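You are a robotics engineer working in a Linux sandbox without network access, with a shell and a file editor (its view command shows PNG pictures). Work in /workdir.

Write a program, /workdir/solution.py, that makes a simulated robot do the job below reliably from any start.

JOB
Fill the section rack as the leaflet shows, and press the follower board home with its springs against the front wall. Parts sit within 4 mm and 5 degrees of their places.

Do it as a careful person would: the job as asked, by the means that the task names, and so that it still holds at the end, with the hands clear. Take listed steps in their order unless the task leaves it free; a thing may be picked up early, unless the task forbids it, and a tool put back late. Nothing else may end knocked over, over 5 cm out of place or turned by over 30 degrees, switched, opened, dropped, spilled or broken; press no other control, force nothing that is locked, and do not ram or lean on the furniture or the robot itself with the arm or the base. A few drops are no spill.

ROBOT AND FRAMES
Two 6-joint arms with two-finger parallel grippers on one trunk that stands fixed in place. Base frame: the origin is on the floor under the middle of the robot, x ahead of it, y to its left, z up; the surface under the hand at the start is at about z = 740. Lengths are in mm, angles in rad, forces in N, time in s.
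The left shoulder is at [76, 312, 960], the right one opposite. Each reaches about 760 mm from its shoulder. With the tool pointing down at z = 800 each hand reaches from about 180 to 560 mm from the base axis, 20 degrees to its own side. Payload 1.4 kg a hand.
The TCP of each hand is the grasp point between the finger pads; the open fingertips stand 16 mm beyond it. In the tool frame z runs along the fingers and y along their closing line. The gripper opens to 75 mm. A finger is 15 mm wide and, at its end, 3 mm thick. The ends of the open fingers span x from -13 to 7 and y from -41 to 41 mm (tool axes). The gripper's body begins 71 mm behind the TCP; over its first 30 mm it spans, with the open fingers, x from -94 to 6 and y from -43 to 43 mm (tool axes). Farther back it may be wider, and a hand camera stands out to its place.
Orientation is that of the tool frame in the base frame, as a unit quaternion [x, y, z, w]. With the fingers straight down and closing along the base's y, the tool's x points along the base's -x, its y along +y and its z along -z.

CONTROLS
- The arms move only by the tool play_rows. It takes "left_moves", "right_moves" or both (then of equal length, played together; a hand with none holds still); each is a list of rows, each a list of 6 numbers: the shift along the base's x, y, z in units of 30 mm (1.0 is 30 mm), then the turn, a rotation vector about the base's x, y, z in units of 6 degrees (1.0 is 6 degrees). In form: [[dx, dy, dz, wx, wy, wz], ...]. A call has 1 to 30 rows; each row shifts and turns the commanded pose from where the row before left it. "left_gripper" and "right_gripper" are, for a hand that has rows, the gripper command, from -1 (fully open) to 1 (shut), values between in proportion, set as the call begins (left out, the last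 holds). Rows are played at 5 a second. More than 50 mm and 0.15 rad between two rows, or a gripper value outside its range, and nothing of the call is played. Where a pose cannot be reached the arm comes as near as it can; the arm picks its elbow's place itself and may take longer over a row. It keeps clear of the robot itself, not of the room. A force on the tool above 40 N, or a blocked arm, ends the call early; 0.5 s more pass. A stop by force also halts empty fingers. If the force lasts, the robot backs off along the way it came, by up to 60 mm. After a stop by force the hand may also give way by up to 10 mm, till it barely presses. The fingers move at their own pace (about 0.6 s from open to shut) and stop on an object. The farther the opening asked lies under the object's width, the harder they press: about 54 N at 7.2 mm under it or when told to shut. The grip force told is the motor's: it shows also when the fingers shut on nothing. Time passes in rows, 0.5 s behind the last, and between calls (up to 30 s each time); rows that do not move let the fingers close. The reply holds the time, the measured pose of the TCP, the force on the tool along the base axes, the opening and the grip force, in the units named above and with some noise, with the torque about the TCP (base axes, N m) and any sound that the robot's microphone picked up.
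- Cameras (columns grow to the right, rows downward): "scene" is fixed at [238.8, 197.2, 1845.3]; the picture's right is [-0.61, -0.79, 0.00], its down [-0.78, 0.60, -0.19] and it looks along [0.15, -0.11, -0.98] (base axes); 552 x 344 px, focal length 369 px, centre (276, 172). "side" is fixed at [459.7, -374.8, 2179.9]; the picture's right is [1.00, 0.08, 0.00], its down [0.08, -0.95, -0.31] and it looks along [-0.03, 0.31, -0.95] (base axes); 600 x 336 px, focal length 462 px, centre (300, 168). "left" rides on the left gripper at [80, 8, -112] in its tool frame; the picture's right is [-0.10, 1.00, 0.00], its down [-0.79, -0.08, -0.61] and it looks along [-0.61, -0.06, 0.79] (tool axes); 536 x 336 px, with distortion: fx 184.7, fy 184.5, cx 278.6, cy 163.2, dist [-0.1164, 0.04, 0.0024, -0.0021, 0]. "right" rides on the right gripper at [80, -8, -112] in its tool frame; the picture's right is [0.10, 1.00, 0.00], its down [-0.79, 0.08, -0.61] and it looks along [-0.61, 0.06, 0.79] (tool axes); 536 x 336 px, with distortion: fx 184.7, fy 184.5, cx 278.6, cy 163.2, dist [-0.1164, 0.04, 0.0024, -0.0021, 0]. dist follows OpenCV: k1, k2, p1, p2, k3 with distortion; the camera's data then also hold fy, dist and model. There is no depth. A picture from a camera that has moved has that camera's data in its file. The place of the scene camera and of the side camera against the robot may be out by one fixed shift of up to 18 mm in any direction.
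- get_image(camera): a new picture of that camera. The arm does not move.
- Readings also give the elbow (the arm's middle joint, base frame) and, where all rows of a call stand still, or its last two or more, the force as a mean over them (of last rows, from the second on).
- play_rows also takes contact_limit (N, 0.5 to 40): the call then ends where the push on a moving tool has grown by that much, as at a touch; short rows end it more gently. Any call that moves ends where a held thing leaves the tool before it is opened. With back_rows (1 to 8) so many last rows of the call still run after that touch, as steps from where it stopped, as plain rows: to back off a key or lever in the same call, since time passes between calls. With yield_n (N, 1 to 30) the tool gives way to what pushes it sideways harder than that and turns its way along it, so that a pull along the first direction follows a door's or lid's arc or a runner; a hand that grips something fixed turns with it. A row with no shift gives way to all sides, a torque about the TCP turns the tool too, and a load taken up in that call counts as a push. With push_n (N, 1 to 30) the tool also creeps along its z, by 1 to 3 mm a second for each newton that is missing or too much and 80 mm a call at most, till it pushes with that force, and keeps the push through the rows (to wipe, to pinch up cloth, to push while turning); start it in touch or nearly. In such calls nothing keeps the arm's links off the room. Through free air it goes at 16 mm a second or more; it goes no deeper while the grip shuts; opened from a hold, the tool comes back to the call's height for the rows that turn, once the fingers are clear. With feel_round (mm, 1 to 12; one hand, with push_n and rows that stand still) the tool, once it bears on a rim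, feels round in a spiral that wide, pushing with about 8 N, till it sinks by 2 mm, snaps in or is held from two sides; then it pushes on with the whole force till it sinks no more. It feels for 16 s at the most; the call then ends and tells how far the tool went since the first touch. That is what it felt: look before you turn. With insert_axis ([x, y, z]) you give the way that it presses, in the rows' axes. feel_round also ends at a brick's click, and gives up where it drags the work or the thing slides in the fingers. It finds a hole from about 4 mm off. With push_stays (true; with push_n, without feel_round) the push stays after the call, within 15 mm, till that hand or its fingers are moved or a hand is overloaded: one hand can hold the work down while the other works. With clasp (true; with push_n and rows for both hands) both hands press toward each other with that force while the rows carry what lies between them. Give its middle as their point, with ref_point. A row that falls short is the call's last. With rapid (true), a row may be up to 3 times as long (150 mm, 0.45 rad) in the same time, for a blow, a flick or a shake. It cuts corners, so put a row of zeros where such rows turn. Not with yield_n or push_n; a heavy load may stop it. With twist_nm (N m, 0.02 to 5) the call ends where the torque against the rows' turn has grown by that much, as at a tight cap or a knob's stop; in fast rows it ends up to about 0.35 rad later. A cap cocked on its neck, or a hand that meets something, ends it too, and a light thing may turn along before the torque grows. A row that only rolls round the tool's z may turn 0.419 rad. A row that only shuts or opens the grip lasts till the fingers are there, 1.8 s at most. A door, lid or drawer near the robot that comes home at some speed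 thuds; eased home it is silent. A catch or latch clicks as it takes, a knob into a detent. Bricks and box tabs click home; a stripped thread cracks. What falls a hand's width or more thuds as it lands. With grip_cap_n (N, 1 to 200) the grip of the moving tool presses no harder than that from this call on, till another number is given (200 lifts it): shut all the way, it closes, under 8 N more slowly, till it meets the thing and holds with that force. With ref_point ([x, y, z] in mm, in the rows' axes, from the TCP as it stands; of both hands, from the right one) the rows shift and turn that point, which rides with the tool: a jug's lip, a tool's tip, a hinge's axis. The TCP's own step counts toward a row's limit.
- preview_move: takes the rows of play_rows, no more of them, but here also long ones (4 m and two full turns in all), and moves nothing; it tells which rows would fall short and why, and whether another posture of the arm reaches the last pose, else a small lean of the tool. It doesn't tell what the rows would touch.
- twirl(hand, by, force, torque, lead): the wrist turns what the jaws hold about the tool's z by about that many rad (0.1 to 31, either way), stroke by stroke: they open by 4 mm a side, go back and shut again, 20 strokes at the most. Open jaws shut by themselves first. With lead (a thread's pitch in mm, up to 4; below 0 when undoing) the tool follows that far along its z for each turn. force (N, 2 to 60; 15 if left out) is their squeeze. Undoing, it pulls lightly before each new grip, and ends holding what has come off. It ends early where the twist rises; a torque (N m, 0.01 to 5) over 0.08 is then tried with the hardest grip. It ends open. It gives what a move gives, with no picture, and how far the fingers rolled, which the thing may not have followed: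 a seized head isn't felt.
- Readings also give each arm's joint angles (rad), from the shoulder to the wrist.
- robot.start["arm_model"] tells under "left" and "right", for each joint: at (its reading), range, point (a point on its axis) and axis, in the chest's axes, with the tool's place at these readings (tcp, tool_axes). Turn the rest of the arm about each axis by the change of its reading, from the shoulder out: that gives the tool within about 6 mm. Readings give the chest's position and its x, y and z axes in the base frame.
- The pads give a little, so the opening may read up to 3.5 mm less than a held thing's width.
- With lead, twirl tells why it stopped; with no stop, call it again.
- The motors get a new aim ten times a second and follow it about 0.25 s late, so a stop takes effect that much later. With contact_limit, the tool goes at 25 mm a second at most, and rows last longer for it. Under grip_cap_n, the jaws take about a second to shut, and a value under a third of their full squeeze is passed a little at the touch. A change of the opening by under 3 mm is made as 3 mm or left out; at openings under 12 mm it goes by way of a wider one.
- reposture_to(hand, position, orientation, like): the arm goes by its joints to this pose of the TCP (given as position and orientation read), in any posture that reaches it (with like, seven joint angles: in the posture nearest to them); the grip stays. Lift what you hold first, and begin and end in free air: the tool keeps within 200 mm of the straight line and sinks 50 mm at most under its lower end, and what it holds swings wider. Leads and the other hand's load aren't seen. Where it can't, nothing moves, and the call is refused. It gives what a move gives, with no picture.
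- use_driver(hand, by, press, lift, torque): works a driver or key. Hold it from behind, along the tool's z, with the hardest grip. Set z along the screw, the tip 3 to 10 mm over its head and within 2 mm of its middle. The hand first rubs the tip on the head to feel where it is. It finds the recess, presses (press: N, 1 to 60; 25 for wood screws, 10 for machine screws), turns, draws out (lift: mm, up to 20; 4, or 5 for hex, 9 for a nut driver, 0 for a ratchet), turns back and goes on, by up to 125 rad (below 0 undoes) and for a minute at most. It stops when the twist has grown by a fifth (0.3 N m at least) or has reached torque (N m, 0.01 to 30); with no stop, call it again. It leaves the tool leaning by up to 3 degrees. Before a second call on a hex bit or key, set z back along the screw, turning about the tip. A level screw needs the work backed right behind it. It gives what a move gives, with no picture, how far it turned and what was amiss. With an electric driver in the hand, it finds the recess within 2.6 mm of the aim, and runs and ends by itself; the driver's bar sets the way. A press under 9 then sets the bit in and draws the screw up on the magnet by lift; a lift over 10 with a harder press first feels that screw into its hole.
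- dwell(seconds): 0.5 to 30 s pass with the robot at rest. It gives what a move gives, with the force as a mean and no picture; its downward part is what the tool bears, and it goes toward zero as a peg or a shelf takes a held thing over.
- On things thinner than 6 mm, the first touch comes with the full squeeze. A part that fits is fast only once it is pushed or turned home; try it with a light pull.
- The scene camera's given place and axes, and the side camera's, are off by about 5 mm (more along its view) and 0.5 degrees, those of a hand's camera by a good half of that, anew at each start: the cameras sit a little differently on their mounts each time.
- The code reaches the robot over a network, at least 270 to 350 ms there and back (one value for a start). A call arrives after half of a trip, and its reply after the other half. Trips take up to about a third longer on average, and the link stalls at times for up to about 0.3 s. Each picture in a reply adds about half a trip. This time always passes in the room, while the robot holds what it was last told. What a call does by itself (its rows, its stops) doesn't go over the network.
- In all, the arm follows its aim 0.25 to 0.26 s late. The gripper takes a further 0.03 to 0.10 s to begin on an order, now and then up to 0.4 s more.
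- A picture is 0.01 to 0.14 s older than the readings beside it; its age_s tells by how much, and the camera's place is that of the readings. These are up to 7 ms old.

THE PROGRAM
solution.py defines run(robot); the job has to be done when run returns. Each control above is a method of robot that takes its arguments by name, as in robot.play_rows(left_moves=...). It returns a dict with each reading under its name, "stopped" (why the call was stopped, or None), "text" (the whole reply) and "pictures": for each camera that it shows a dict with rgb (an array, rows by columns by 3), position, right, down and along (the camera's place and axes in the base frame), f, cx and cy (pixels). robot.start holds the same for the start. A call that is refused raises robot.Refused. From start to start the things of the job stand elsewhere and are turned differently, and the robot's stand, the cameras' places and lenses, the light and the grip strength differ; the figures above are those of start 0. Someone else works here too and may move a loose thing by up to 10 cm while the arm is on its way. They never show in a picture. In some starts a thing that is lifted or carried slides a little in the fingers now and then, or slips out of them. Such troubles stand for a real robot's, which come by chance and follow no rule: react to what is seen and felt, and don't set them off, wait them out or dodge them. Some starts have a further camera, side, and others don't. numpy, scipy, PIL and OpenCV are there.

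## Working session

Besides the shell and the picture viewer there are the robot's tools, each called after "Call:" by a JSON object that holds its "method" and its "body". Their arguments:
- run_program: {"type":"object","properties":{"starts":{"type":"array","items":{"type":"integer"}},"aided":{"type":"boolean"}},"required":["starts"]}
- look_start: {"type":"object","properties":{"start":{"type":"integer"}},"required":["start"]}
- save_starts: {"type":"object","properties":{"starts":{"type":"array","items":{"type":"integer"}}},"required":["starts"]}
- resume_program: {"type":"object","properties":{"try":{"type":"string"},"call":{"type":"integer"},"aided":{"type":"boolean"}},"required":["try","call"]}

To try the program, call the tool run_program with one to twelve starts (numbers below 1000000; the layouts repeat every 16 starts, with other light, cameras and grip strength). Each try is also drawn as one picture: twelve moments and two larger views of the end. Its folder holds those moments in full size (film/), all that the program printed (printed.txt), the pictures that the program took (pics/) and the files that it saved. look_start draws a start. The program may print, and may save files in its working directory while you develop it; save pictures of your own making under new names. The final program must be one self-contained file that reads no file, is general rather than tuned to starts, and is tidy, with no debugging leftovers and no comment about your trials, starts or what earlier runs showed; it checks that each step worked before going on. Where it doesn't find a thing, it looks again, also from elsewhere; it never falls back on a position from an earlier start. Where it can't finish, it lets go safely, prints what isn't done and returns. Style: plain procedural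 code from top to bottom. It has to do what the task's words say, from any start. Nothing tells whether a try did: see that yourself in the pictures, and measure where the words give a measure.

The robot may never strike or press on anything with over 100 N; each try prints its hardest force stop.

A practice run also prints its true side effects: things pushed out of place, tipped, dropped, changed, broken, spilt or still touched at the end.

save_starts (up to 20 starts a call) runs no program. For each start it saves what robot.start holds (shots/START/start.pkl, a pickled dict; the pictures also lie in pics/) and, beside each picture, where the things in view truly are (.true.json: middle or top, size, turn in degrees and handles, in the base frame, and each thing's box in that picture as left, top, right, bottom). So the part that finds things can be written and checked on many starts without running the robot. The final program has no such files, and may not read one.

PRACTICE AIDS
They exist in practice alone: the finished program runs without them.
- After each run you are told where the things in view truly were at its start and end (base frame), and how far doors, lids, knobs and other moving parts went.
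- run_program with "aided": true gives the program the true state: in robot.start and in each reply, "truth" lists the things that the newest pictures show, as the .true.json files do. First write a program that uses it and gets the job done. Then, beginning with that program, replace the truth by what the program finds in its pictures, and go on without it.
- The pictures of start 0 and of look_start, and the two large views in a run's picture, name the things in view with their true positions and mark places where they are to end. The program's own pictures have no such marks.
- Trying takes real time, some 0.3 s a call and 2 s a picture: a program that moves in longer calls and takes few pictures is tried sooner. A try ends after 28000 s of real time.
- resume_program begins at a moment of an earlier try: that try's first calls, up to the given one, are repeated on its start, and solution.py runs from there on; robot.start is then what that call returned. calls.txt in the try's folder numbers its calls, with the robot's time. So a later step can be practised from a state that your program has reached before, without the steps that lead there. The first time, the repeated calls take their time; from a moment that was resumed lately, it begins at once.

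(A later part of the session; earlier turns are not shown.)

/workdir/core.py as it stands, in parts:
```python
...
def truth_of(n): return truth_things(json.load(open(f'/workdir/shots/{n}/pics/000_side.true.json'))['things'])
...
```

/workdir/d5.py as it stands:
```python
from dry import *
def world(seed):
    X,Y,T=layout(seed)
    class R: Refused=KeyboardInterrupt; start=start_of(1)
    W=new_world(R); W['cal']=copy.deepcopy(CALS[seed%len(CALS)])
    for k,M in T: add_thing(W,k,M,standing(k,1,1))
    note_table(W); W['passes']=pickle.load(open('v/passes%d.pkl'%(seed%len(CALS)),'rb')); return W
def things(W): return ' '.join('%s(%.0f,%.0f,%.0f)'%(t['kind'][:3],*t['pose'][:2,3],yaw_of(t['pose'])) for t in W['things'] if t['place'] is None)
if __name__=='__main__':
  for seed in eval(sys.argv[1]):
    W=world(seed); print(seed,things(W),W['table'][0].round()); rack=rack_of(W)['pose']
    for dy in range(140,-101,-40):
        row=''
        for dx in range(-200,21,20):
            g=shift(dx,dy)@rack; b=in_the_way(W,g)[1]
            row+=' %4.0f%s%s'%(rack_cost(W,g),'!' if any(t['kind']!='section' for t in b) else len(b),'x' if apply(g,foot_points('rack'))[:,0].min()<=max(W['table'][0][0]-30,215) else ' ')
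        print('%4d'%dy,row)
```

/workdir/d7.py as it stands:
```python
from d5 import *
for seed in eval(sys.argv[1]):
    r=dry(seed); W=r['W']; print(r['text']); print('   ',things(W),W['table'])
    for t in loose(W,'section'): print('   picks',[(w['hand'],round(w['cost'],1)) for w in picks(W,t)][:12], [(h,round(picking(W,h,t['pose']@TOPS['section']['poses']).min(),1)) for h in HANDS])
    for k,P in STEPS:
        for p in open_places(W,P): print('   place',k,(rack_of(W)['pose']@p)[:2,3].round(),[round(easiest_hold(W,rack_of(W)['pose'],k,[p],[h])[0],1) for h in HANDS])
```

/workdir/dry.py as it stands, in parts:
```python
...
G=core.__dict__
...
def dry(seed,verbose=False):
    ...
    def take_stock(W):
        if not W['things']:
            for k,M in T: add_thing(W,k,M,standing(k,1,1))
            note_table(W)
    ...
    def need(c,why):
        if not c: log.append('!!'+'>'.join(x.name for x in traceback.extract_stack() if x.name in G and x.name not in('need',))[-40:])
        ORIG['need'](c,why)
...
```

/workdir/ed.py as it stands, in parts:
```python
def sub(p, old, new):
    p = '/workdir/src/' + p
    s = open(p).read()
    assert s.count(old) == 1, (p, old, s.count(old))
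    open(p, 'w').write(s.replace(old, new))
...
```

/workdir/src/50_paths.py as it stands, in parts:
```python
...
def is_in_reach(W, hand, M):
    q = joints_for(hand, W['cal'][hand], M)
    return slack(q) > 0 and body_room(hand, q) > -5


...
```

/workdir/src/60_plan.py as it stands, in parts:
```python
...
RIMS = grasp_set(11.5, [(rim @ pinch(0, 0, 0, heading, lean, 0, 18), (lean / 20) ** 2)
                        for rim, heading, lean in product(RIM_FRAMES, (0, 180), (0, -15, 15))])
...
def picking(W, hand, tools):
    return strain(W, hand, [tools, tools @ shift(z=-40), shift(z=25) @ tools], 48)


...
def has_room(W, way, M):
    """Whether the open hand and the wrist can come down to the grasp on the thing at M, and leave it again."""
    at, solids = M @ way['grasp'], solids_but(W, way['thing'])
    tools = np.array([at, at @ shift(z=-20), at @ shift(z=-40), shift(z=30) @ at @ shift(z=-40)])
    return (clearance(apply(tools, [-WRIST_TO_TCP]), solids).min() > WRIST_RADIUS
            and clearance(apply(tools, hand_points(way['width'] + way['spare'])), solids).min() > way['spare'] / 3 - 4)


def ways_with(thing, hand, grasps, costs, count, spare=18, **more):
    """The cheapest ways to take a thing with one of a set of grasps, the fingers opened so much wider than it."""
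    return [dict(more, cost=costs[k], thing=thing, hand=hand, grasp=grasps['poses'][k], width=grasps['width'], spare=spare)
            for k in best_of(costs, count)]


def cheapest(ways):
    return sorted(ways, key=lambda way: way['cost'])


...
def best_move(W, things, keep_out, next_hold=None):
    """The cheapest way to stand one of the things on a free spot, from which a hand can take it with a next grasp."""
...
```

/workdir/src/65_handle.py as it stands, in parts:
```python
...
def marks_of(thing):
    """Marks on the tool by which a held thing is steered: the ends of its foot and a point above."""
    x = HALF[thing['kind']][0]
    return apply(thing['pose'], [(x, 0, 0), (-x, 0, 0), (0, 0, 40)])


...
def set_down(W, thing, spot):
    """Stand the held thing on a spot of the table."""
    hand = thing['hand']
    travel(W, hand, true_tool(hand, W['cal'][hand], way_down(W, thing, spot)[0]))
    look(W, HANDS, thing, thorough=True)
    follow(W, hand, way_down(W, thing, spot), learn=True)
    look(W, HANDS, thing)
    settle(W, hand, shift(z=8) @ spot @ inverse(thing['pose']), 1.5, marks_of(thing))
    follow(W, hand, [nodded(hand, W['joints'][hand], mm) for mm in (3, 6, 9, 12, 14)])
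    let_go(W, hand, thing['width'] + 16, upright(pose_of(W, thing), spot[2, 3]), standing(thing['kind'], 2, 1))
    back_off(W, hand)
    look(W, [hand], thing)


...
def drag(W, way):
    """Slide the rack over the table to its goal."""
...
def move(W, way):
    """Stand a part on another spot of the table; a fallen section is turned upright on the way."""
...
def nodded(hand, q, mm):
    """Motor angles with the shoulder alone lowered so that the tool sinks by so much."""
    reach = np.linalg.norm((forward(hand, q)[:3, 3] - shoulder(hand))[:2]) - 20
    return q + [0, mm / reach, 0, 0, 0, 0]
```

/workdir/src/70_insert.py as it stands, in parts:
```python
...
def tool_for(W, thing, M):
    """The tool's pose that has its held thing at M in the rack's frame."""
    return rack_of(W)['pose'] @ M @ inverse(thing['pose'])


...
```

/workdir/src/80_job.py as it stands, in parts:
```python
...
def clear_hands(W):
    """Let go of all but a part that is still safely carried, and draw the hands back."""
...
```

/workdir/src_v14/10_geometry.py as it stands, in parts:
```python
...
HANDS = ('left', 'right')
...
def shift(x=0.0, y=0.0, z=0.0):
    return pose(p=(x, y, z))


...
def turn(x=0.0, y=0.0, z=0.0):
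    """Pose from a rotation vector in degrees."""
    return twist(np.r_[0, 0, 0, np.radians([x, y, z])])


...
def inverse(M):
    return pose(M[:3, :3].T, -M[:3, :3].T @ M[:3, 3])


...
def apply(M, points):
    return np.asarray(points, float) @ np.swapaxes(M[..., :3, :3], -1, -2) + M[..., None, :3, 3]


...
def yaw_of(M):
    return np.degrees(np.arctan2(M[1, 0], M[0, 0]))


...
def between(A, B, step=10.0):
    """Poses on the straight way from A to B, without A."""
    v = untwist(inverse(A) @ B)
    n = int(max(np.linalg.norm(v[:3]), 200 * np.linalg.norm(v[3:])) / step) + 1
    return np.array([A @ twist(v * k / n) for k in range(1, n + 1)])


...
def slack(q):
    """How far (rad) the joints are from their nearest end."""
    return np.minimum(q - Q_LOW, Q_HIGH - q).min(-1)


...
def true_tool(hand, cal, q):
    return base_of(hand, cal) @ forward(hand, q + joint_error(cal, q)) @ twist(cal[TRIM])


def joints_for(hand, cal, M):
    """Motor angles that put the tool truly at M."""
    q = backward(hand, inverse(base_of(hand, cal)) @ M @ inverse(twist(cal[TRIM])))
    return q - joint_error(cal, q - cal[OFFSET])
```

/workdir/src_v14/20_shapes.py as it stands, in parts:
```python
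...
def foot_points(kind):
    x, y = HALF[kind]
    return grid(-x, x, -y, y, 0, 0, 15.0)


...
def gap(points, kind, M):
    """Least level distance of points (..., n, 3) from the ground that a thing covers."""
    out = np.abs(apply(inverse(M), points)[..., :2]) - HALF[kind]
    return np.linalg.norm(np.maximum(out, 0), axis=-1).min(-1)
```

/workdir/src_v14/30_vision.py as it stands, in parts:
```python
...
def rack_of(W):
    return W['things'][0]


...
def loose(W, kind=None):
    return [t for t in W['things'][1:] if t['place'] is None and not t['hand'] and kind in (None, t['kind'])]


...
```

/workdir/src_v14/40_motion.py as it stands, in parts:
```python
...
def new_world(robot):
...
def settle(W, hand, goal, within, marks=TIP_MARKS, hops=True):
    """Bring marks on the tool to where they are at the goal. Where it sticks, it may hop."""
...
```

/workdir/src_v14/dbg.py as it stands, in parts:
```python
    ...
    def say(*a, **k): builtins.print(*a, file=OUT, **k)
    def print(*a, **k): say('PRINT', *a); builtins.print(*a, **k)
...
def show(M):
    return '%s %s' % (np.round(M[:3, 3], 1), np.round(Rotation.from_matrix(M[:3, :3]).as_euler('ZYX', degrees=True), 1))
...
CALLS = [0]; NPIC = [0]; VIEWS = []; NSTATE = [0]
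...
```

```bash
cd /workdir; cat core.py | head -30; (N=2 python3 dry.py 'list(range(4000,4036))+[110,128,135,106]' > v/dry20.txt 2>&1 &); cat src/70_insert.py; cat src/40_motion.py
```

```text
import glob,os; os.environ["OFFLINE"]="1"
for _f in sorted(glob.glob('/workdir/src/[0-9]*.py'))+['/workdir/src/dbg.py']:
    exec(compile(open(_f).read(),_f,'exec'),globals())
from mont import mont
import json,sys
class FakeRobot:
    def __init__(s,start): s.start=start
def start_of(n): return pickle.load(open(f'/workdir/shots/{n}/start.pkl','rb'))
def truth_of(n): return truth_things(json.load(open(f'/workdir/shots/{n}/pics/000_side.true.json'))['things'])
def rundir(run): return sorted(glob.glob('/workdir/runs/%s'%run))[-1]
def look_of(run,n):
    """world, views, wanted and truth of a logged look"""
    e=pickle.load(open(rundir(run)+'/look_%03d.pkl'%n,'rb')); W=e['before']; W['truth']=e['truth']
    return W,[dict(v,image=smoothed(v['rgb'])) for v in e['views']],[W['things'][k] for k in e['wanted']]
def stock_of(run,n=1):
    W,views,T=pickle.load(open(rundir(run)+'/stock_%d.pkl'%n,'rb'))
    return W,[dict(v,image=smoothed(v['rgb'])) for v in views],T
def state_of(run,n): return pickle.load(open(rundir(run)+'/s%d.pkl'%n,'rb'))
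def rectify(W,v,M,x0,x1,y0,y1,k):
    xs,ys=np.meshgrid(np.arange(x0,x1,1/k),np.arange(y1,y0,-1/k))
    P=apply(inverse(eye_of(W,v))@M,np.c_[xs.ravel(),ys.ravel(),0*xs.ravel()])
    uv=project(v,P)[0].reshape(xs.shape+(2,)).astype(np.float32)
    return cv2.remap(v['rgb'][...,::-1],uv[...,0],uv[...,1],cv2.INTER_CUBIC)
def survey_of(n):
    W,views,T=pickle.load(open(glob.glob('/workdir/runs/01[78]_start%d/survey.pkl'%n)[0],'rb'))
    for v in views: v['image']=smoothed(v['rgb'])
    return W,views,truth_things(T)


# ---------------------------------------------------------------- putting parts into the rack

# How far across its row each attempt aims beside a part's place.
STRAYS = (0, 0, 0, -0.7, 0.7, -1.2, 1.2)


def tool_for(W, thing, M):
    """The tool's pose that has its held thing at M in the rack's frame."""
    return rack_of(W)['pose'] @ M @ inverse(thing['pose'])


def in_rack(W, thing):
    return inverse(rack_of(W)['pose']) @ pose_of(W, thing)


def foot_heights(W, thing):
    return apply(in_rack(W, thing), foot_points(thing['kind']))[:, 2]


def lead(W, thing, *poses, step=2.5):
    """Lead a held thing through poses in the rack's frame."""
    go_through(W, thing['hand'], [tool_for(W, thing, M) for M in poses], step)


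def line_up(W, thing, M, above, within):
    """Look and correct until the shoulder alone can bring the held thing down to M."""
    hand, is_out = thing['hand'], apply(M, foot_points(thing['kind']))[:, 2].min() + above > RACK_HEIGHT
    for _ in range(3):
        q = joints_for(hand, W['cal'][hand], tool_for(W, thing, M))
        goal = true_tool(hand, W['cal'][hand], nodded(hand, q, -above))
        need(slack(q) > 0, f"the {thing['kind']} cannot be brought to its place as it is held")
        error = error_to(W, hand, goal, marks_of(thing))
        settle(W, hand, goal, within, marks_of(thing), hops=is_out)
        if error < 5:
            break
        look(W, HANDS, rack_of(W), thing)


def dip(W, thing, height):
    """Sink the held thing's lowest corner to a height in the rack. One joint alone keeps its line best."""
    hand, way = thing['hand'], foot_heights(W, thing).min() - height
    follow(W, hand, [nodded(hand, W['joints'][hand], way * k / 4) for k in range(1, 5)])


def seen_heights(W, thing):
    look(W, HANDS, rack_of(W), thing)
    return foot_heights(W, thing)


def sinks_freely(W, thing, place):
    """Whether a board that seems to be in goes on down. A corner that is still caught stays plainly behind."""
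    lead(W, thing, posed(thing['kind'], place, 0, 0, RACK_HEIGHT - 24))
    return seen_heights(W, thing).max() < RACK_HEIGHT - 17


def enter_separator(W, thing, place, attempt):
    """One corner goes in first and is pushed to its slot's end, from further off with each attempt; then the other follows.

    Returns whether both are in."""
    s, rim, y, more = low_end(W, thing['hand'], place), RACK_HEIGHT, STRAYS[attempt], min(attempt, 3)
    line_up(W, thing, posed('separator', place, -(1.4 + 0.8 * more) * s, y, rim - 0.5, 0, 4 * s), 4.5, 0.8)
    dip(W, thing, rim - 10)
    if seen_heights(W, thing).min() > rim - 2.5:
        return False
    line_up(W, thing, posed('separator', place, (0.6 + 1.3 * more) * s, y, rim - 10.4, 0, 2.5 * s), 4.5, 0.8)
    dip(W, thing, rim - 20)
    if seen_heights(W, thing).max() < rim - 2.5:
        return sinks_freely(W, thing, place)
    # the second corner bears on the rim, and is rubbed about until it drops
    M, pivot = shift(3 * s, 0, -6) @ in_rack(W, thing), shift(113 * s, place[1, 3])
    lead(W, thing, *[pivot @ turn(z=angle) @ inverse(pivot) @ M for angle in (0, 1.2, -1.2, 0)], step=1.5)
    return seen_heights(W, thing).max() < rim - 2.5 and sinks_freely(W, thing, place)


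def enter_rim(W, thing, place, y):
    """One end goes in first and feels for the side wall, or pushes a neighbour to it; then the other end follows.

    Returns whether both are in."""
    kind, s, rim = thing['kind'], low_end(W, thing['hand'], place), RACK_HEIGHT
    clear = max([3] + [4 - s * offset_of(W, t)[0] for t in neighbours(W, place)])
    line_up(W, thing, posed(kind, place, -clear * s, y, rim, 0, TIP[kind] * s), 5, 1.3)
    dip(W, thing, rim - 7)
    lead(W, thing, posed(kind, place, 2.5 * s, y, rim - 7.5, 0, TIP[kind] * s), posed(kind, place, 2 * s, y, rim - 10))
    return seen_heights(W, thing).max() < rim - 4


def enter_section(W, thing, place, attempt):
    """Below the rim, the front edge drops behind its separator and pushes it on. Returns whether it is in its cell."""
    top, front, stray = SEPARATOR_TOP, place[1, 3] < SLOTS[2], STRAYS[attempt]
    if not enter_rim(W, thing, place, (-5 if front else -1.5) + stray):
        return False
    if front:
        steps = [(-5, top - 8), (1.5, top - 16)]
    else:
        steps = [(4.5 + stray, top + 2, 8), (4 + stray, top - 7, 8), (-4.5, top - 8, 8), (-4, top - 13, 3), (-1.5, top - 18)]
    lead(W, thing, *[posed('section', place, 0, *step) for step in steps])
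    return seen_heights(W, thing).max() < top - 5


def enter_follower(W, thing, place, attempt):
    return enter_rim(W, thing, place, STRAYS[attempt] - 3) and sinks_freely(W, thing, place)


PLAY = {'separator': spread_of(0.5, 0.4, 4, 0.2, 0.7, 0.1), 'section': spread_of(1.5, 1, 4, 0.7, 0.5, 0.5),
        'follower': spread_of(0.8, 1, 4, 0.7, 0.7, 0.3)}
ENTER = {'separator': enter_separator, 'section': enter_section, 'follower': enter_follower}


def release(W, thing):
    """Lower a part that is in its cell as far as the fingers have room, and let it go.

    The front row is open to the front, and might bounce away. Its foot is set against the separator, and it leans forward
    where that lets the fingers take it further down."""
    hand, kind, place = thing['hand'], thing['kind'], thing['place']
    front = place[1, 3] == ROWS[-1]
    tips = [0] + [tip for tip in (3, 6) if front and is_in_reach(W, hand, tool_for(W, thing, posed(kind, place, 0, 0, 0, tip)))]
    heights = {(opening, tip): release_height(W, thing, place, inverse(thing['pose']), opening, tip) or 36
               for opening, tip in product(thing['width'] + np.array([4, 7, 10]), tips)}
    opening, tip = min(heights, key=lambda choice: heights[choice] - 0.6 * choice[0] + 0.5 * choice[1])
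    height, first, y = heights[opening, tip], min(92, foot_heights(W, thing).min() - 5), 1.5 * front
    lead(W, thing, posed(kind, place, 0, y, first), posed(kind, place, 0, y, height + 8, tip), step=8)
    lead(W, thing, posed(kind, place, 0, y, height - 4 * (height == place[2, 3]), tip))
    let_go(W, hand, opening, rack_of(W)['pose'] @ place, PLAY[kind])
    # rising in the plane of the fingers, they don't hook the part
    M = tool_of(W, hand)
    go_through(W, hand, [shift(*way * ([0, 0, 1] - M[2, 1] * M[:3, 1])) @ M for way in (15, 45)], 4)


def insert(W, thing, place):
    """Bring the held part into its cell of the rack and let it go."""
    hand, kind = thing['hand'], thing['kind']
    above = tool_for(W, thing, arrival(W, hand, kind, place))
    travel(W, hand, above)
    watch(W, other(hand), list(between(above, tool_for(W, thing, place), 40)) + [above])
    look(W, HANDS, rack_of(W), thing, thorough=True)
    for attempt in range(len(STRAYS)):
        if ENTER[kind](W, thing, place, attempt):
            thing['place'], W['row'] = place, place[1, 3]
            release(W, thing)
            return
        lead(W, thing, shift(z=RACK_HEIGHT + 6 - foot_heights(W, thing).min()) @ in_rack(W, thing), step=5)
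    raise Trouble(f'the {kind} does not go in')


def offset_of(W, thing):
    """The way from a part's place to its middle, along the rack's axes."""
    return middle_of(thing['kind'], in_rack(W, thing)) - middle_of(thing['kind'], thing['place'])


def is_seated(W, thing):
    """Whether a part is near enough to its place where it is free. Along its row it is put right by its neighbour."""
    x, y, z = offset_of(W, thing)
    return max(-y, z - 0.5) < 3.3 and max(y, -z) < 5 and abs(x) < 12


def press(W, thing, beyond):
    """Press on the middle of a board's top edge with the shut fingers, aiming so far beyond its seat."""
    rack, top = rack_of(W)['pose'], HEIGHT[thing['kind']]
    pushes = np.array([pinch(0, 0, top, heading, lean) @ shift(x=-2) for heading in (0, 180) for lean in range(-25, 26, 5)])
    down = shift(z=thing['place'][2, 3] - in_rack(W, thing)[2, 3] - beyond)
    costs = {hand: 10 * (1 + pushes[:, 2, 2]) + picking(W, hand, thing['pose'] @ pushes) for hand in HANDS}
    hand = min(HANDS, key=lambda hand: costs[hand].min() + np.linalg.norm(tool_of(W, hand)[:3, 3] - rack[:3, 3]) / 50)
    at = thing['pose'] @ pushes[costs[hand].argmin()]
    watch(W, other(hand), [tool_of(W, hand), shift(z=40) @ at, at])
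    travel(W, hand, shift(z=25) @ at)
    set_grip(W, hand, 0)
    look(W, HANDS, rack_of(W), thing)
    at = thing['pose'] @ pushes[costs[hand].argmin()]
    settle(W, hand, shift(z=6) @ at, 1.2)
    go_through(W, hand, [at, down @ at], 3)
    go_through(W, hand, [shift(z=45) @ at], 6)
    unsettle(W, [thing], thing['pose'], spread_of(1, 1, 6, 0.5, 1, 0.3))
    thing['pressed'] = True


def newest_row(W):
    """The parts of the row that was filled last; the follower counts with the row that it presses on."""
    return [t for t in placed(W) if t['place'][1, 3] in (W['row'], max(W['row'], ROWS[-1]))]


def seat_parts(W):
    """See that the newest parts stand at their places, and put them right where they don't. The follower is pressed home."""
    parts = newest_row(W)
    for attempt in range(4):
        look(W, HANDS, rack_of(W), *parts)
        amiss = [t for t in parts if not is_seated(W, t) or (t['kind'] == 'follower' and 'pressed' not in t)]
        if not amiss:
            return
        part = max(amiss, key=lambda t: (t['kind'] == 'follower', np.linalg.norm(offset_of(W, t)[1:])))
        need(attempt < 3, f"a {part['kind']} does not sit at its place")
        if part['kind'] == 'follower':
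            press(W, part, (10, 25, 45)[attempt])
        else:
            way = best_regrasp(W, part)
            need(way, f"a {part['kind']} is off its place and cannot be taken again")
            make_room(W, way, part['pose'])
            grab(W, way)
            lift(W, way)
            over = tool_for(W, part, posed(part['kind'], part['place'], 0, 0, foot_heights(W, part).min()))
            settle(W, way['hand'], over, 1.5, marks_of(part))
            release(W, part)


# ---------------------------------------------------------------- moving
# A joint moves only once its command leads it by a friction band. Each move adds that lead, and
# learns from where the joint came to rest.

BAND = np.radians([0.45, 0.75, 0.55, 0.8, 0.7, 0.8])
BAND_PER_LOAD = np.radians([0.8, 0.6, 0.0])
SCATTER = np.radians([0.07, 0.14, 0.17, 0.17, 0.1, 0.1])
JOINT_SETS = [[j for j in range(6) if bits >> j & 1] for bits in range(1, 64)]
TIP_MARKS = np.array([(40, 0, 10), (-40, 0, 10), (0, 0, -30)], float)


def read(W, reply):
    """Take in a reply. The coarse joint readings are sharpened by the fine reading of the tool's place."""
    W['reading'] = reply
    for hand in HANDS:
        q = np.delete(reply[hand + '_joint angles'], 2)
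        places = forward(hand, q + np.eye(7, 6, -1) * 1e-4)[:, :3, 3]
        J = (places[1:] - places[0]).T / 1e-4
        W['joints'][hand] = q + J.T @ np.linalg.solve(J @ J.T + 1e4 * np.eye(3), reply[hand + '_position'] - places[0])
        W['opening'][hand] = reply[hand + '_gripper_width']


def new_world(robot):
    W = {'robot': robot, 'joints': {}, 'opening': {}, 'things': [], 'random': np.random.default_rng(0),
         'cal': {hand: np.zeros(len(ARM_SPREAD)) for hand in HANDS}, 'cov': np.diag(np.tile(ARM_SPREAD, 2) ** 2),
         'lead': {hand: np.zeros((2, 6)) for hand in HANDS}}
    for cal in W['cal'].values():
        cal[SAG], cal[BASE] = np.radians([0.4, -0.1, 0.6]), spread_of(0, 0, 0, 0, -0.5, 0)
    read(W, robot.start)
    W['trimmed_at'] = dict(W['joints'])
    W['command'] = {hand: forward(hand, W['joints'][hand]) for hand in HANDS}
    W['mount'] = {hand: inverse(W['command'][hand]) @ camera_of(robot.start['pictures'][hand]) for hand in HANDS}
    return W


def lead_for(W, hand, q, way):
    """What to add to the command of joints that go up (1), down (-1) or are to rest (0)."""
    band = BAND.copy()
    band[1:4] += BAND_PER_LOAD * np.abs(loads(q))
    down, up = W['lead'][hand]
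    return way * band + np.where(way > 0, up, np.where(way < 0, down, (up + down) / 2))


def play(W, hand, commands):
    """Send joint commands as rows."""
    rows, last = [], W['command'][hand]
    for M in forward(hand, np.clip(commands, Q_LOW + 0.004, Q_HIGH - 0.004)):
        for step in between(last, M, 29.0 if np.linalg.norm(M[:3, 3] - last[:3, 3]) < 49 else 25.0):
            # the robot takes rows to 0.1 mm and 0.0001 rad
            moved = np.round(step[:3, 3] - last[:3, 3], 1)
            turned = np.round(untwist(step @ inverse(last))[3:], 4)
            rows.append(np.r_[moved / 30, np.degrees(turned) / 6].tolist())
            last = pose(twist(np.r_[0, 0, 0, turned])[:3, :3] @ last[:3, :3], last[:3, 3] + moved)
    for first in range(0, len(rows), 30):
        reply = W['robot'].play_rows(**{hand + '_moves': rows[first:first + 30]})
        read(W, reply)
        W['command'][hand] = forward(hand, W['joints'][hand])
        need(not reply['stopped'], f"the {hand} arm has been stopped ({reply['stopped']})")
        need('out of reach' not in reply['text'], f'the {hand} arm has fallen short')
    W['command'][hand] = last


def anchor(W, hand):
    """Rows count from the last commanded pose, which a stop leaves unsure. This sets it anew."""
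    M = forward(hand, W['joints'][hand])
    read(W, W['robot'].reposture_to(hand=hand, position=M[:3, 3].tolist(), like=list(W['reading'][hand + '_joint angles']),
                                    orientation=Rotation.from_matrix(M[:3, :3]).as_quat().tolist()))
    W['command'][hand] = M


def follow(W, hand, path, learn=False):
    """Lead the joints along a path of motor angles, one row each."""
    held, way, commands = W['joints'][hand], np.zeros(6), []
    for q in path:
        moving = np.abs(q - held) > 0.0006
        way, held = np.where(moving, np.sign(q - held), way), np.where(moving, q, held)
        commands.append(q + lead_for(W, hand, q, way))
    goal = path[-1]
    play(W, hand, np.array(commands + [commands[-1]] * 3 + [goal + lead_for(W, hand, goal, np.zeros(6))]))
    if learn:
        missed = np.clip(goal - W['joints'][hand], -0.01, 0.01) * [way < 0, way > 0]
        W['lead'][hand] = np.clip(W['lead'][hand] + 0.6 * missed, -0.02, 0.02)


def go_through(W, hand, tools, step=15.0, learn=False):
    """Take the tool in straight lines through poses."""
    tools = [tool_of(W, hand)] + tools
    path = joints_for(hand, W['cal'][hand], np.concatenate([between(A, B, step) for A, B in zip(tools, tools[1:])]))
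    need(slack(path).min() > -0.02, f'a pose is out of the {hand} arm\'s reach')
    follow(W, hand, path, learn)


def shove(W, hand, goal):
    """Take the tool to a goal against a load, giving the soft joints more lead as they trail, and relax there."""
    lag = np.zeros(6)
    for q in joints_for(hand, W['cal'][hand], between(tool_of(W, hand), goal, 8)):
        follow(W, hand, [q + lag])
        lag = np.clip(0.8 * lag + 0.8 * (q - W['joints'][hand]), -0.3, 0.3)
    follow(W, hand, [W['joints'][hand]])


def misses(M, goal, marks):
    """The ways (mm) that marks on the tool have to go from M to the goal; height counts half."""
    return (apply(goal, marks) - apply(M, marks)) * [1, 1, 0.5]


def error_to(W, hand, goal, marks=TIP_MARKS):
    return np.linalg.norm(misses(tool_of(W, hand), goal, marks), axis=1).max()


def nudge(W, hand, goal, marks):
    """Motor angles that bring the marks near the goal by moving few joints."""
    q, here = W['joints'][hand], tool_of(W, hand)
    miss = misses(here, goal, marks).ravel()
    J = misses(here, true_tool(hand, W['cal'][hand], q + np.eye(6) * 1e-4), marks).reshape(6, -1).T / 1e-4
    nudges = [(np.inf, q)]
    for joints in JOINT_SETS:
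        dq = np.zeros(6)
        dq[joints] = np.linalg.solve(J[:, joints].T @ J[:, joints] + 400 * np.eye(len(joints)), J[:, joints].T @ miss)
        if slack(q + dq) > 0:
            nudges.append((((miss - J @ dq) ** 2).sum() + 0.3 * ((J * SCATTER)[:, joints] ** 2).sum(), q + dq))
    return min(nudges, key=lambda result: result[0])[1]


def settle(W, hand, goal, within, marks=TIP_MARKS, hops=True):
    """Bring marks on the tool to where they are at the goal. Where it sticks, it may hop."""
    for attempt in range(12):
        error = error_to(W, hand, goal, marks)
        if error < within:
            return
        if hops and error > 3.5 and attempt % 4 == 3:
            go_through(W, hand, [shift(z=9) @ tool_of(W, hand), shift(z=9) @ goal, shift(z=3) @ goal], 5)
        elif error > 6:
            go_through(W, hand, [goal], learn=True)
        else:
            follow(W, hand, [nudge(W, hand, goal, marks)], learn=True)
    need(error_to(W, hand, goal, marks) < 5, f'the {hand} hand does not come to its goal')


def set_grip(W, hand, opening):
    read(W, W['robot'].play_rows(**{hand + '_moves': [[0] * 6] * 5, hand + '_gripper': max(-1.0, 1 - opening / 37.5)}))


def snap(W, hand):
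    return make_view(W, hand, W['robot'].get_image(camera=hand)['pictures'][hand])
```

```bash
cd /workdir; cat > t94.py <<'E'
from core import *
for n in range(16):
    for m in (n,n+16,n+32):
        if os.path.exists(f'shots/{m}'):
            T=truth_of(m); r=[M for k,M in T if k=='rack'][0]; print(n,r[:2,3].round(),round(yaw_of(r)),[(int(M[0,3]-r[0,3]),int(M[1,3]-r[1,3]),round(yaw_of(M))) for k,M in T if k=='section']); break
E
python3 t94.py; cat summ.py; sed -n 1,80p src/10_geometry.py | grep -n "def between" -A10
```

```text
0 [501.  31.] 3 [(124, 211, -67), (147, -207, -82), (7, 249, -81), (-3, -204, -80), (-105, 251, -97), (-98, -209, -89), (-202, 260, -68), (-195, -106, -100)]
1 [486.  77.] -90 [(75, 255, -93), (94, -200, -92), (-10, 258, -82), (1, -206, -88), (-88, 233, -86), (-84, -235, -102), (-157, 191, -91), (-188, -89, -75)]
2 [481.  37.] -99 [(122, 236, -66), (140, -214, -118), (16, 229, -93), (36, -242, -86), (-84, 228, -80), (-38, -252, -95), (-175, 240, -79), (-178, -227, -70)]
3 [448. -11.] -81 [(122, 230, -69), (130, -229, -91), (-19, 215, -81), (7, -227, -77), (-96, 238, -92), (-95, -217, -86), (-211, 234, -80), (-194, -186, 176)]
4 [440. 129.] -89 [(102, 215, 153), (99, -221, -103), (-11, 197, -104), (8, -208, -90), (-94, 212, -82), (-91, -241, 108), (-200, 258, -97), (-200, -228, -120)]
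5 [360.  40.] -90 [(103, 246, -93), (131, -220, 84), (19, 230, -76), (34, -233, -81), (-68, 199, -96), (-55, -206, -90), (-165, 222, -81), (-129, -177, -39)]
6 [401. 150.] -86 [(142, 212, -117), (150, -205, 156), (25, 204, -92), (32, -235, -86), (-58, 206, -84), (-61, -248, -83), (-151, 252, -91), (-155, -243, -95)]
7 [451.  54.] -93 [(49, 211, -90), (125, -219, -76), (-18, 226, -91), (-9, -255, -73), (-109, 212, -85), (-104, -212, -84), (-218, 179, -76), (-219, -128, -86)]
8 [406. -10.] 169 [(104, 237, -92), (139, -242, -93), (28, 216, -91), (64, -255, -98), (-46, 234, -83), (-59, -253, -85), (-157, 252, 25), (-183, -234, -92)]
9 [506.  78.] -96 [(50, 243, -88), (55, -209, -85), (-26, 226, -93), (-26, -204, -90), (-102, 248, -93), (-108, -223, -94), (-215, 252, -118), (-223, -150, -108)]
10 [441. -26.] -86 [(123, 214, -90), (127, -220, -94), (34, 236, -87), (51, -205, -86), (-47, 241, 87), (-39, -229, -100), (-131, 249, -90), (-130, -246, -94)]
11 [453.  83.] -88 [(88, 231, -123), (142, -211, -175), (-11, 239, -86), (-9, -246, -58), (-107, 206, -86), (-105, -201, -82), (-208, 113, -74), (-238, -91, -90)]
12 [495. -64.] -86 [(129, 254, -103), (144, -219, -81), (43, 202, -77), (54, -239, -106), (-46, 215, -99), (-48, -206, -95), (-162, 235, -74), (-182, -177, -86)]
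13 [431.  11.] -87 [(90, 226, -88), (75, -258, -99), (5, 212, -97), (-11, -262, -93), (-85, 215, -88), (-97, -229, -90), (-163, 226, -89), (-186, -219, -82)]
14 [400. -49.] -92 [(105, 234, -96), (117, -251, -90), (29, 216, -94), (39, -225, -79), (-50, 217, -82), (-45, -254, -86), (-167, 242, -93), (-159, -218, -98)]
15 [485. 102.] -94 [(200, 128, -89), (190, -237, -89), (54, 202, -94), (99, -232, -87), (-22, 224, -86), (-29, -208, -90), (-134, 226, -90), (-125, -247, -121)]
import glob,sys,re
for f in sorted(glob.glob('/workdir/runs/%s*/out.txt'%sys.argv[1]),key=lambda f:int(re.search(r'start(\d+)',f).group(1))):
    s=open(f,errors='ignore').read(); n=int(re.search(r'start(\d+)',f).group(1)); B=s.split('\n-- ')[1:]
    def tag(b):
        k=b[:3]
        if 'insert' in b: return k+('%d'%(b.count('enter_rim') or (b.count('enter_sep')+1)//2))+'!'*('TROUBLE' in b)
        return '['+k+(' re' if '-> [0. 0.]' in b else '')+'!'*('TROUBLE' in b)+']'
    print(n,'L%d'%(n%16),' '.join(map(tag,B)).replace('1 ',' '),re.findall(r'VERDICT.*',s))
    for l in s.split('\n'):
        if l.startswith('TROUBLE') or 'Error' in l: print('     ',l[8:].replace('; the commanded pose is now the measured one','').replace('run>work>','')[:170])
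```

```bash
cd /workdir; cat > ex/r21.py <<'E'

job = run
TARGETS = {(486, 77): 90, (481, 37): -45, (448, -11): 45, (440, 129): 135, (360, 40): -135, (401, 150): 90, (451, 54): -65, (506, 78): 180,
           (441, -26): 20, (495, -64): -115, (431, 11): 110, (485, 102): -30, (453, 83): 60, (400, -49): 150, (501, 31): 45, (406, -10): 120}
def run(robot):
    r = [t for t in robot.start['truth'] if t['name'] == 'section rack'][0]
    target = TARGETS[min(TARGETS, key=lambda p: np.linalg.norm(np.subtract(p, r['centre'][:2])))]
    try:
        W = new_world(robot); clear_hands(W); take_stock(W)
        for _ in range(16):
            rack = rack_of(W); left = (target - yaw_of(rack['pose']) + 180) % 360 - 180
            if abs(left) < 4: break
            goal = rack['pose'] @ turn(z=np.clip(left, -46, 46))
            swept = [('rack', M) for M in between(rack['pose'], goal, 10)]
            blockers = [t for t in loose(W) if min(gap(apply(t['pose'], foot_points(t['kind'])), *s) for s in swept) < 12]
            if blockers:
                keep = [('rack', rack['pose'] @ turn(z=a)) for a in range(0, 90, 10)]
                move(W, best_move(W, blockers, keep)); continue
            ways = []
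            for hand in HANDS:
                costs = RIMS['costs'] + sum(picking(W, hand, M @ RIMS['poses']) for M in (rack['pose'], goal))
                ways += ways_with(rack, hand, RIMS, costs, 10, goal=goal)
            drag(W, next(way for way in cheapest(ways) if has_room(W, way, rack['pose'])))
        clear_hands(W)
        say('TURNED', show(rack_of(W)['pose']), 'calls', CALLS[0])
    except Exception:
        say('SETUP FAILED', traceback.format_exc()[-600:]); return
    class Again:
        Refused = robot.Refused
        def __getattr__(s, n): return getattr(robot, n)
    a = Again(); a.start = dict(robot.dwell(seconds=0.5)); a.start['pictures'] = {h: robot.get_image(camera=h)['pictures'][h] for h in HANDS}
    job(a)
    say('END', [(t['centre'], t['yaw']) for t in robot.get_image(camera='scene')['truth'] if t['name'] == 'section rack'])
E
grep -n "def between" -A8 src/10_geometry.py; ./build.sh ex/r21.py; cat v/dry20.txt | cut -c1-220
```

```text
96:def between(A, B, step=10.0):
97-    """Poses on the straight way from A to B, without A."""
98-    v = untwist(inverse(A) @ B)
99-    n = int(max(np.linalg.norm(v[:3]), 200 * np.linalg.norm(v[3:])) / step) + 1
100-    return np.array([A @ twist(v * k / n) for k in range(1, n + 1)])
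101-
102-
103-# ---------------------------------------------------------------- arms
104-
4000 (425,150) rack 401,134,-93 OK | sepL0* sepL0* sepL0* secL0* secL1* secL0* secL0* secL0* secL0* secR1* secR3 secL0* folR1* | off 0  12s
4001 (375,50) rack 333,47,-74 FAIL no section can be brought to its place | sepL0* sepL0* sepL0* secL0* secL1* secL0* secR1* secR0* secR1* secL3 secL3* secR9 secR9 secR9 secR9 !!run>fill_rack>fetch>pick_up | off 0  7s
4002 (475,100) rack 436,82,-147 OK | racL7 sepL3* sepL0* sepL0* secR0* secR1* secR0* secL0* secL0* secL0* secL2* secR8 secL0* folR2* pushL-12 | off 16  22s
4003 (375,-50) rack 380,-57,-128 FAIL no separator can be brought to its place | !!run>fill_rack>fetch>pick_up | off 0  5s
```

```bash
cd /workdir; cp solution_v14.py solution.py; python3 d7.py '[4001,4003]' 2>&1 | cut -c1-400
```

```text
4001 (375,50) rack 333,47,-74 FAIL no section can be brought to its place | sepL0* sepL0* sepL0* secL0* secL1* secL0* secR1* secR0* secR1* secL3 secL3* secR9 secR9 secR9 secR9 !!fill_rack>fetch>pick_up | off 0  7s
    rac(333,47,-74) fol(375,-310,180) sec(196,-143,-77) (array([ 171.12, -474.6 ]), array([423.19, 600.  ]))
   picks [('right', np.float64(3.5)), ('right', np.float64(3.9)), ('right', np.float64(6.5)), ('right', np.float64(6.9))] [('left', np.float64(inf)), ('right', np.float64(inf))]
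   place section [285. -23.] [np.float64(0.0), np.float64(0.2)]
   place follower [240.  20.] [np.float64(0.0), np.float64(0.2)]
4003 (375,-50) rack 380,-57,-128 FAIL no separator can be brought to its place | !!fill_rack>fetch>pick_up | off 0  5s
    rac(380,-57,-128) sep(375,339,0) sep(375,306,0) sep(375,271,0) fol(375,-410,180) sec(299,172,-84) sec(288,-281,-111) sec(398,182,-95) sec(389,-303,-95) sec(202,182,-84) sec(189,-246,-89) sec(463,192,-93) sec(486,-300,-99) (array([ 164.32, -574.6 ]), array([469.59, 500.  ]))
   picks [('left', np.float64(0.0)), ('left', np.float64(0.0)), ('left', np.float64(0.0)), ('left', np.float64(0.2)), ('left', np.float64(0.2)), ('left', np.float64(0.2)), ('left', np.float64(0.2)), ('left', np.float64(0.2)), ('right', np.float64(0.6)), ('right', np.float64(0.8)), ('right', np.float64(0.8)), ('right', np.float64(0.9))] [('left', np.float64(0.0)), ('right', np.float64(0.0))]
   picks [('right', np.float64(0.0)), ('right', np.float64(0.0)), ('right', np.float64(0.0)), ('right', np.float64(0.0)), ('right', np.float64(0.0)), ('right', np.float64(0.0)), ('right', np.float64(0.2)), ('right', np.float64(0.2))] [('left', np.float64(inf)), ('right', np.float64(0.0))]
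   picks [('left', np.float64(0.0)), ('left', np.float64(0.0)), ('left', np.float64(0.0)), ('left', np.float64(0.0)), ('left', np.float64(0.0)), ('left', np.float64(0.0)), ('left', np.float64(0.2)), ('left', np.float64(0.2)), ('right', np.float64(1.9)), ('right', np.float64(2.0)), ('right', np.float64(2.1)), ('right', np.float64(2.3))] [('left', np.float64(0.0)), ('right', np.float64(0.0))]
   picks [('right', np.float64(0.0)), ('right', np.float64(0.0)), ('right', np.float64(0.0)), ('right', np.float64(0.0)), ('right', np.float64(0.0)), ('right', np.float64(0.0)), ('right', np.float64(0.2)), ('right', np.float64(0.2))] [('left', np.float64(inf)), ('right', np.float64(0.0))]
   picks [] [('left', np.float64(inf)), ('right', np.float64(inf))]
   picks [] [('left', np.float64(inf)), ('right', np.float64(inf))]
   picks [('left', np.float64(0.0)), ('left', np.float64(0.0)), ('left', np.float64(0.0)), ('left', np.float64(0.0)), ('left', np.float64(0.0)), ('left', np.float64(0.0)), ('left', np.float64(0.2)), ('left', np.float64(0.2))] [('left', np.float64(0.0)), ('right', np.float64(inf))]
   picks [('right', np.float64(0.0)), ('right', np.float64(0.0)), ('right', np.float64(0.0)), ('right', np.float64(0.0)), ('right', np.float64(0.0)), ('right', np.float64(0.0)), ('right', np.float64(0.2)), ('right', np.float64(0.2))] [('left', np.float64(inf)), ('right', np.float64(0.0))]
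   place separator [429. -96.] [np.float64(inf), np.float64(0.0)]
   place separator [388. -64.] [np.float64(inf), np.float64(0.0)]
   place separator [348. -33.] [np.float64(2.1), np.float64(0.0)]
   place section [482. -69.] [np.float64(inf), np.float64(1.7)]
   place section [ 416. -154.] [np.float64(inf), np.float64(0.0)]
   place section [442. -37.] [np.float64(6.7), np.float64(1.4)]
   place section [ 375. -123.] [np.float64(9.3), np.float64(0.0)]
   place section [401.  -6.] [np.float64(2.2), np.float64(1.0)]
   place section [335. -91.] [np.float64(2.1), np.float64(0.0)]
   place section [361.  26.] [np.float64(1.2), np.float64(1.0)]
   place section [294. -60.] [np.float64(0.7), np.float64(0.0)]
   place follower [303.   2.] [np.float64(2.0), np.float64(0.0)]
```

```bash
cd /workdir; cat > d13.py <<'E'
from d5 import *
import dry as D
inner=G['move']
def mv(W,way):
    builtins.print('move',show(way['thing']['pose']),way['hand'],round(way['cost'],1),'G',show(way['grasp']),'->',show(way['goal'])); inner(W,way); builtins.print('   now',show(way['thing']['pose']))
G['move']=mv
for s in eval(sys.argv[1]): builtins.print(dry(s)['text'])
E
python3 d13.py '[4001]'; python3 d5.py '[4003]'; cat v/dry20.txt | cut -c1-220
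```

```text
move [203.7 296.5 740. ] [-84.2   0.    0. ] left 3.5 G [-52.5  23.7  63.9] [ -90.  -42. -180.] -> [229.3 261.7 740. ] [-69.2   0.    0. ]
   now [209.4 257.2 740. ] [-69.2   0.    0. ]
move [ 196.7 -185.6  740. ] [-91.7   0.    0. ] right 9.1 G [52.5 22.4 64.9] [ -90.  -36. -180.] -> [ 209.9 -136.3  740. ] [-76.7   0.    0. ]
   now [ 196.2 -143.   740. ] [-76.7   0.    0. ]
move [ 196.2 -143.   740. ] [-76.7   0.    0. ] right 8.9 G [52.5 22.4 64.9] [ -90.  -36. -180.] -> [ 209.9 -136.3  740. ] [-76.7   0.    0. ]
   now [ 196.2 -143.   740. ] [-76.8   0.    0. ]
move [ 196.2 -143.   740. ] [-76.8   0.    0. ] right 8.9 G [52.5 22.4 64.9] [ -90.  -36. -180.] -> [ 209.9 -136.3  740. ] [-76.8   0.    0. ]
   now [ 196.2 -143.   740. ] [-76.8   0.    0. ]
move [ 196.2 -143.   740. ] [-76.8   0.    0. ] right 8.9 G [52.5 22.4 64.9] [ -90.  -36. -180.] -> [ 209.9 -136.3  740. ] [-76.8   0.    0. ]
   now [ 196.2 -143.   740. ] [-76.8   0.    0. ]
4001 (375,50) rack 333,47,-74 FAIL no section can be brought to its place | sepL0* sepL0* sepL0* secL0* secL1* secL0* secR1* secR0* secR1* secL3 secL3* secR9 secR9 secR9 secR9 !!fill_rack>fetch>pick_up | off 0  7s
4003 rac(380,-57,-128) sep(375,339,0) sep(375,306,0) sep(375,271,0) fol(375,-410,180) sec(299,172,-84) sec(288,-281,-111) sec(398,182,-95) sec(389,-303,-95) sec(202,182,-84) sec(189,-246,-89) sec(463,192,-93) sec(486,-300,-99) [ 164. -575.]
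 140    702x   692x   622x   603x   583x   263x   233x    84x    74x   104x   363x   363 
 100    692x   672x   612x   602x   582x   253x    63x    53x   342x   353x   353x   393 
  60    692x   672x   602x   592x   572x   242x    41x   111x   342x   342x   372x   382 
  20    693x   623x   603x   582x   282x   231x   121x   341x   341x   371x   371x   381 
 -20    692x   622x   602x   582x   272x   191x   341x   341x   351x   371x   381x   401 
 -60    693x   643x   613x   613x   383x   353x   353x   373x   372x   382x   402x   401 
-100    713x   673x   643x   633x   393x   383x   373x   383x   383x   403x   403x   413 
4000 (425,150) rack 401,134,-93 OK | sepL0* sepL0* sepL0* secL0* secL1* secL0* secL0* secL0* secL0* secR1* secR3 secL0* folR1* | off 0  12s
4001 (375,50) rack 333,47,-74 FAIL no section can be brought to its place | sepL0* sepL0* sepL0* secL0* secL1* secL0* secR1* secR0* secR1* secL3 secL3* secR9 secR9 secR9 secR9 !!run>fill_rack>fetch>pick_up | off 0  7s
4002 (475,100) rack 436,82,-147 OK | racL7 sepL3* sepL0* sepL0* secR0* secR1* secR0* secL0* secL0* secL0* secL2* secR8 secL0* folR2* pushL-12 | off 16  22s
4003 (375,-50) rack 380,-57,-128 FAIL no separator can be brought to its place | !!run>fill_rack>fetch>pick_up | off 0  5s
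4004 (525,100) rack 493,92,44 OK | secL0 secL1 racL8 sepL0* sepL0* sepL0* secL0* secL0* secL0* secL1* secR2* secL5* secR2* secR5 secL1* folR8 folL6* pushL-13 | off 16  73s
```

```bash
cd /workdir; python3 - <<'E'
from ed import *
sub('src/65_handle.py',"""    settle(W, hand, shift(z=8) @ spot @ inverse(thing['pose']), 1.5, marks_of(thing))
""","""    settle(W, hand, nod_above(W, hand, spot @ inverse(thing['pose']), 8), 1.5, marks_of(thing))
""")
sub('src/65_handle.py',"""    return q + [0, mm / reach, 0, 0, 0, 0]
""","""    return q + [0, mm / reach, 0, 0, 0, 0]


def nod_above(W, hand, M, mm):
    \"\"\"The tool's pose from which the shoulder alone brings it down to M, by so much.\"\"\"
    return true_tool(hand, W['cal'][hand], nodded(hand, joints_for(hand, W['cal'][hand], M), -mm))
""")
sub('src/70_insert.py',"""        q = joints_for(hand, W['cal'][hand], tool_for(W, thing, M))
        goal = true_tool(hand, W['cal'][hand], nodded(hand, q, -above))
        need(slack(q) > 0, f"the {thing['kind']} cannot be brought to its place as it is held")
""","""        need(is_in_reach(W, hand, tool_for(W, thing, M)), f"the {thing['kind']} cannot be brought to its place as it is held")
        goal = nod_above(W, hand, tool_for(W, thing, M), above)
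""")
E
sleep 420; cat v/dry20.txt | cut -c1-220
```

```text
4000 (425,150) rack 401,134,-93 OK | sepL0* sepL0* sepL0* secL0* secL1* secL0* secL0* secL0* secL0* secR1* secR3 secL0* folR1* | off 0  12s
4001 (375,50) rack 333,47,-74 FAIL no section can be brought to its place | sepL0* sepL0* sepL0* secL0* secL1* secL0* secR1* secR0* secR1* secL3 secL3* secR9 secR9 secR9 secR9 !!run>fill_rack>fetch>pick_up | off 0  7s
4002 (475,100) rack 436,82,-147 OK | racL7 sepL3* sepL0* sepL0* secR0* secR1* secR0* secL0* secL0* secL0* secL2* secR8 secL0* folR2* pushL-12 | off 16  22s
4003 (375,-50) rack 380,-57,-128 FAIL no separator can be brought to its place | !!run>fill_rack>fetch>pick_up | off 0  5s
4004 (525,100) rack 493,92,44 OK | secL0 secL1 racL8 sepL0* sepL0* sepL0* secL0* secL0* secL0* secL1* secR2* secL5* secR2* secR5 secL1* folR8 folL6* pushL-13 | off 16  73s
4005 (525,0) rack 551,-14,56 OK | secL1 secL2 racL10 sepL0* sepL1* sepL6* secL0* secL0* secL0* secR2* secR0* secR4* secL5* secR4 secR4* folR18 folL17 folR5* pushL-11 | off 18 body-49@17 100s
4006 (425,100) rack 462,85,-34 OK | racL7 sepL0* sepL0* sepL0* secL0* secL1* secL0* secL1* secL0* secL1* secR1* secR1* folR5* pushL-14 pushL-12 | off 0  27s
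4007 (425,150) rack 399,133,141 OK | sepL0* sepL0* sepL0* secL0* secL0* secL0* secL0* secL0* secL0* secL2* secR3 secL0* folR18 folL18 folR10 folL5* | off 0 hands15@15 20s
4008 (425,100) rack 445,76,56 OK | racL7 sepL0* sepL0* sepL0* secL0* secL0* secL0* secL0* secL1* secL1* secR1* secR7 secL2* folR14 folL14 folR6* pushL-12 | off 17  29s
4009 (425,0) rack 442,1,-165 OK | racR7 sepL3* sepL0* sepL0* secR0* secR1* secR0* secR2* secL0* secL1* secL1* secR10 secL1* folR2* pushL-10 | off 21  22s
4010 (425,0) rack 392,4,97 OK | secR1 secR1 secR1 secR2 racL6 sepL0* sepL1* sepL1* secR0* secR0* secR0* secR0* secL1* secR2* secL2* secL2 secR0* folR4* pushR-19 pushL-8 | off 0  60s
4011 (375,150) rack 393,132,2 OK | sepL0* sepL0* sepL0* secL0* secL0* secL0* secL0* secL0* secL3* secR4 secL2* secL5 secL1* folR13 folL12 folR5* | off 0  20s
4012 (525,0) rack 546,6,119 FAIL a pose is out of the right arm's reach | secL0 secR1 racR9 sepL0* sepL1* sepL1* secL0* secR0* secL0* secR0* secL1* secR3* secL4 secL1* secR21 !!ick_up>move>set_down>back_off>go_through | 
4013 (425,0) rack 464,-25,-25 OK | racL7 sepL0* sepL0* sepL0* secL0* secL1* secL0* secL1* secR0* secR0* secR0* secR1* folR0* pushL-11 | off 7  23s
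4014 (425,150) rack 433,134,-179 OK | secR1 secR1 secR2 racL6 sepL1* sepL0* sepL0* secR0* secR0* secR0* secR1* secL0* secL1* secL0* secL0* folR2* pushR-20 pushL-10 | off 0  58s
4015 (525,0) rack 494,-19,-114 OK | secL1 racL8 sepL3* sepL0* sepL0* secR1* secL2* secL0* secL0* secR0* secR2* secL3* secR7 secL0* folR1* pushL-11 | off 6  47s
4016 (425,50) rack 423,57,-49 OK | secR0 racL7 sepL0* sepL0* sepL0* secL0* secL1* secL0* secL1* secL0* secL1* secR0* secR0* folR4* pushL-12 | off 4  27s
4017 (425,0) rack 465,-11,-5 OK | racL7 sepL0* sepL1* sepL1* secL0* secL2* secL1* secL3* secR0* secR2* secR0* secL2 secR2* folR13 folL13 folR5* | off 20 load-27@12 body-23@12 33s
4018 (425,100) rack 454,87,27 OK | racL7 sepL0* sepL0* sepL1* secL0* secL0* secL0* secL1* secL0* secL2* secR1* secR7* folR13 folL13 folR5* pushL-15 | off 9  31s
4019 (525,150) rack 539,140,179 OK | racL8 sepL0* sepL0* sepL0* secL0* secL0* secL0* secL0* secL1* secL1* secR3 secL0* secR4 secL0* folR9 folL6* pushL-20 pushL-10 | off 0 body-20@16 47s
4020 (425,100) rack 459,100,89 OK | racL7 sepL0* sepL0* sepL0* secL0* secL0* secL0* secL0* secL0* secL1* secL2* secR3 secL0* folR18 folL18 folR12 folL6* pushL-10 | off 19 body-15@17 31s
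4021 (475,50) rack 482,56,156 OK | secR1 secR1 secR1 racL8 sepL2* sepL1* sepL0* secR0* secR0* secR0* secR2* secL0* secL2* secL0* secL2* folR2* pushR-16 pushL-11 | off 0  70s
4022 (525,0) rack 487,-25,14 FAIL no section can be brought to its place | secL1 racR8 sepL0* sepL0* sepL1* secL0* secL0* secL0* secL2* secR0* secR1* secR4* !!run>fill_rack>fetch>pick_up | off 117  43s
4023 (425,200) rack 400,196,-8 OK | sepL0* sepL0* sepL0* secL0* secL0* secL0* secL0* secL0* secL1* secL2* secR4 secL0* folR15 folL14 folR6* | off 0  18s
4024 (475,0) rack 472,-25,-163 OK | secR0 racR8 sepL1* sepL0* sepL0* secR0* secR1* secL0* secL1* secL0* secL1* secR2* secR7 secL0* folR2* pushL-17 pushR-10 | off 0  40s
4025 (475,100) rack 464,107,158 FAIL no section can be brought to its place | sepL0* sepL0* sepL0* secL0* secL1* secL0* secL1* secL1* secL1* secR1 secL0* !!run>fill_rack>fetch>pick_up | off 0  16s
4026 (425,0) rack 455,-10,-33 OK | racL7 sepL0* sepL0* sepL0* secL0* secL1* secL0* secR1* secR0* secR0* secL0* secR1* folR0* pushR-15 pushL-12 | off 0  20s
Traceback (most recent call last):
  File "<stdin>", line 2, in <module>
  File "/workdir/ed.py", line 3, in sub
    s = open(p).read()
        ~~~~^^^
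FileNotFoundError: [Errno 2] No such file or directory: '/workdir/src/src/65_handle.py'
```

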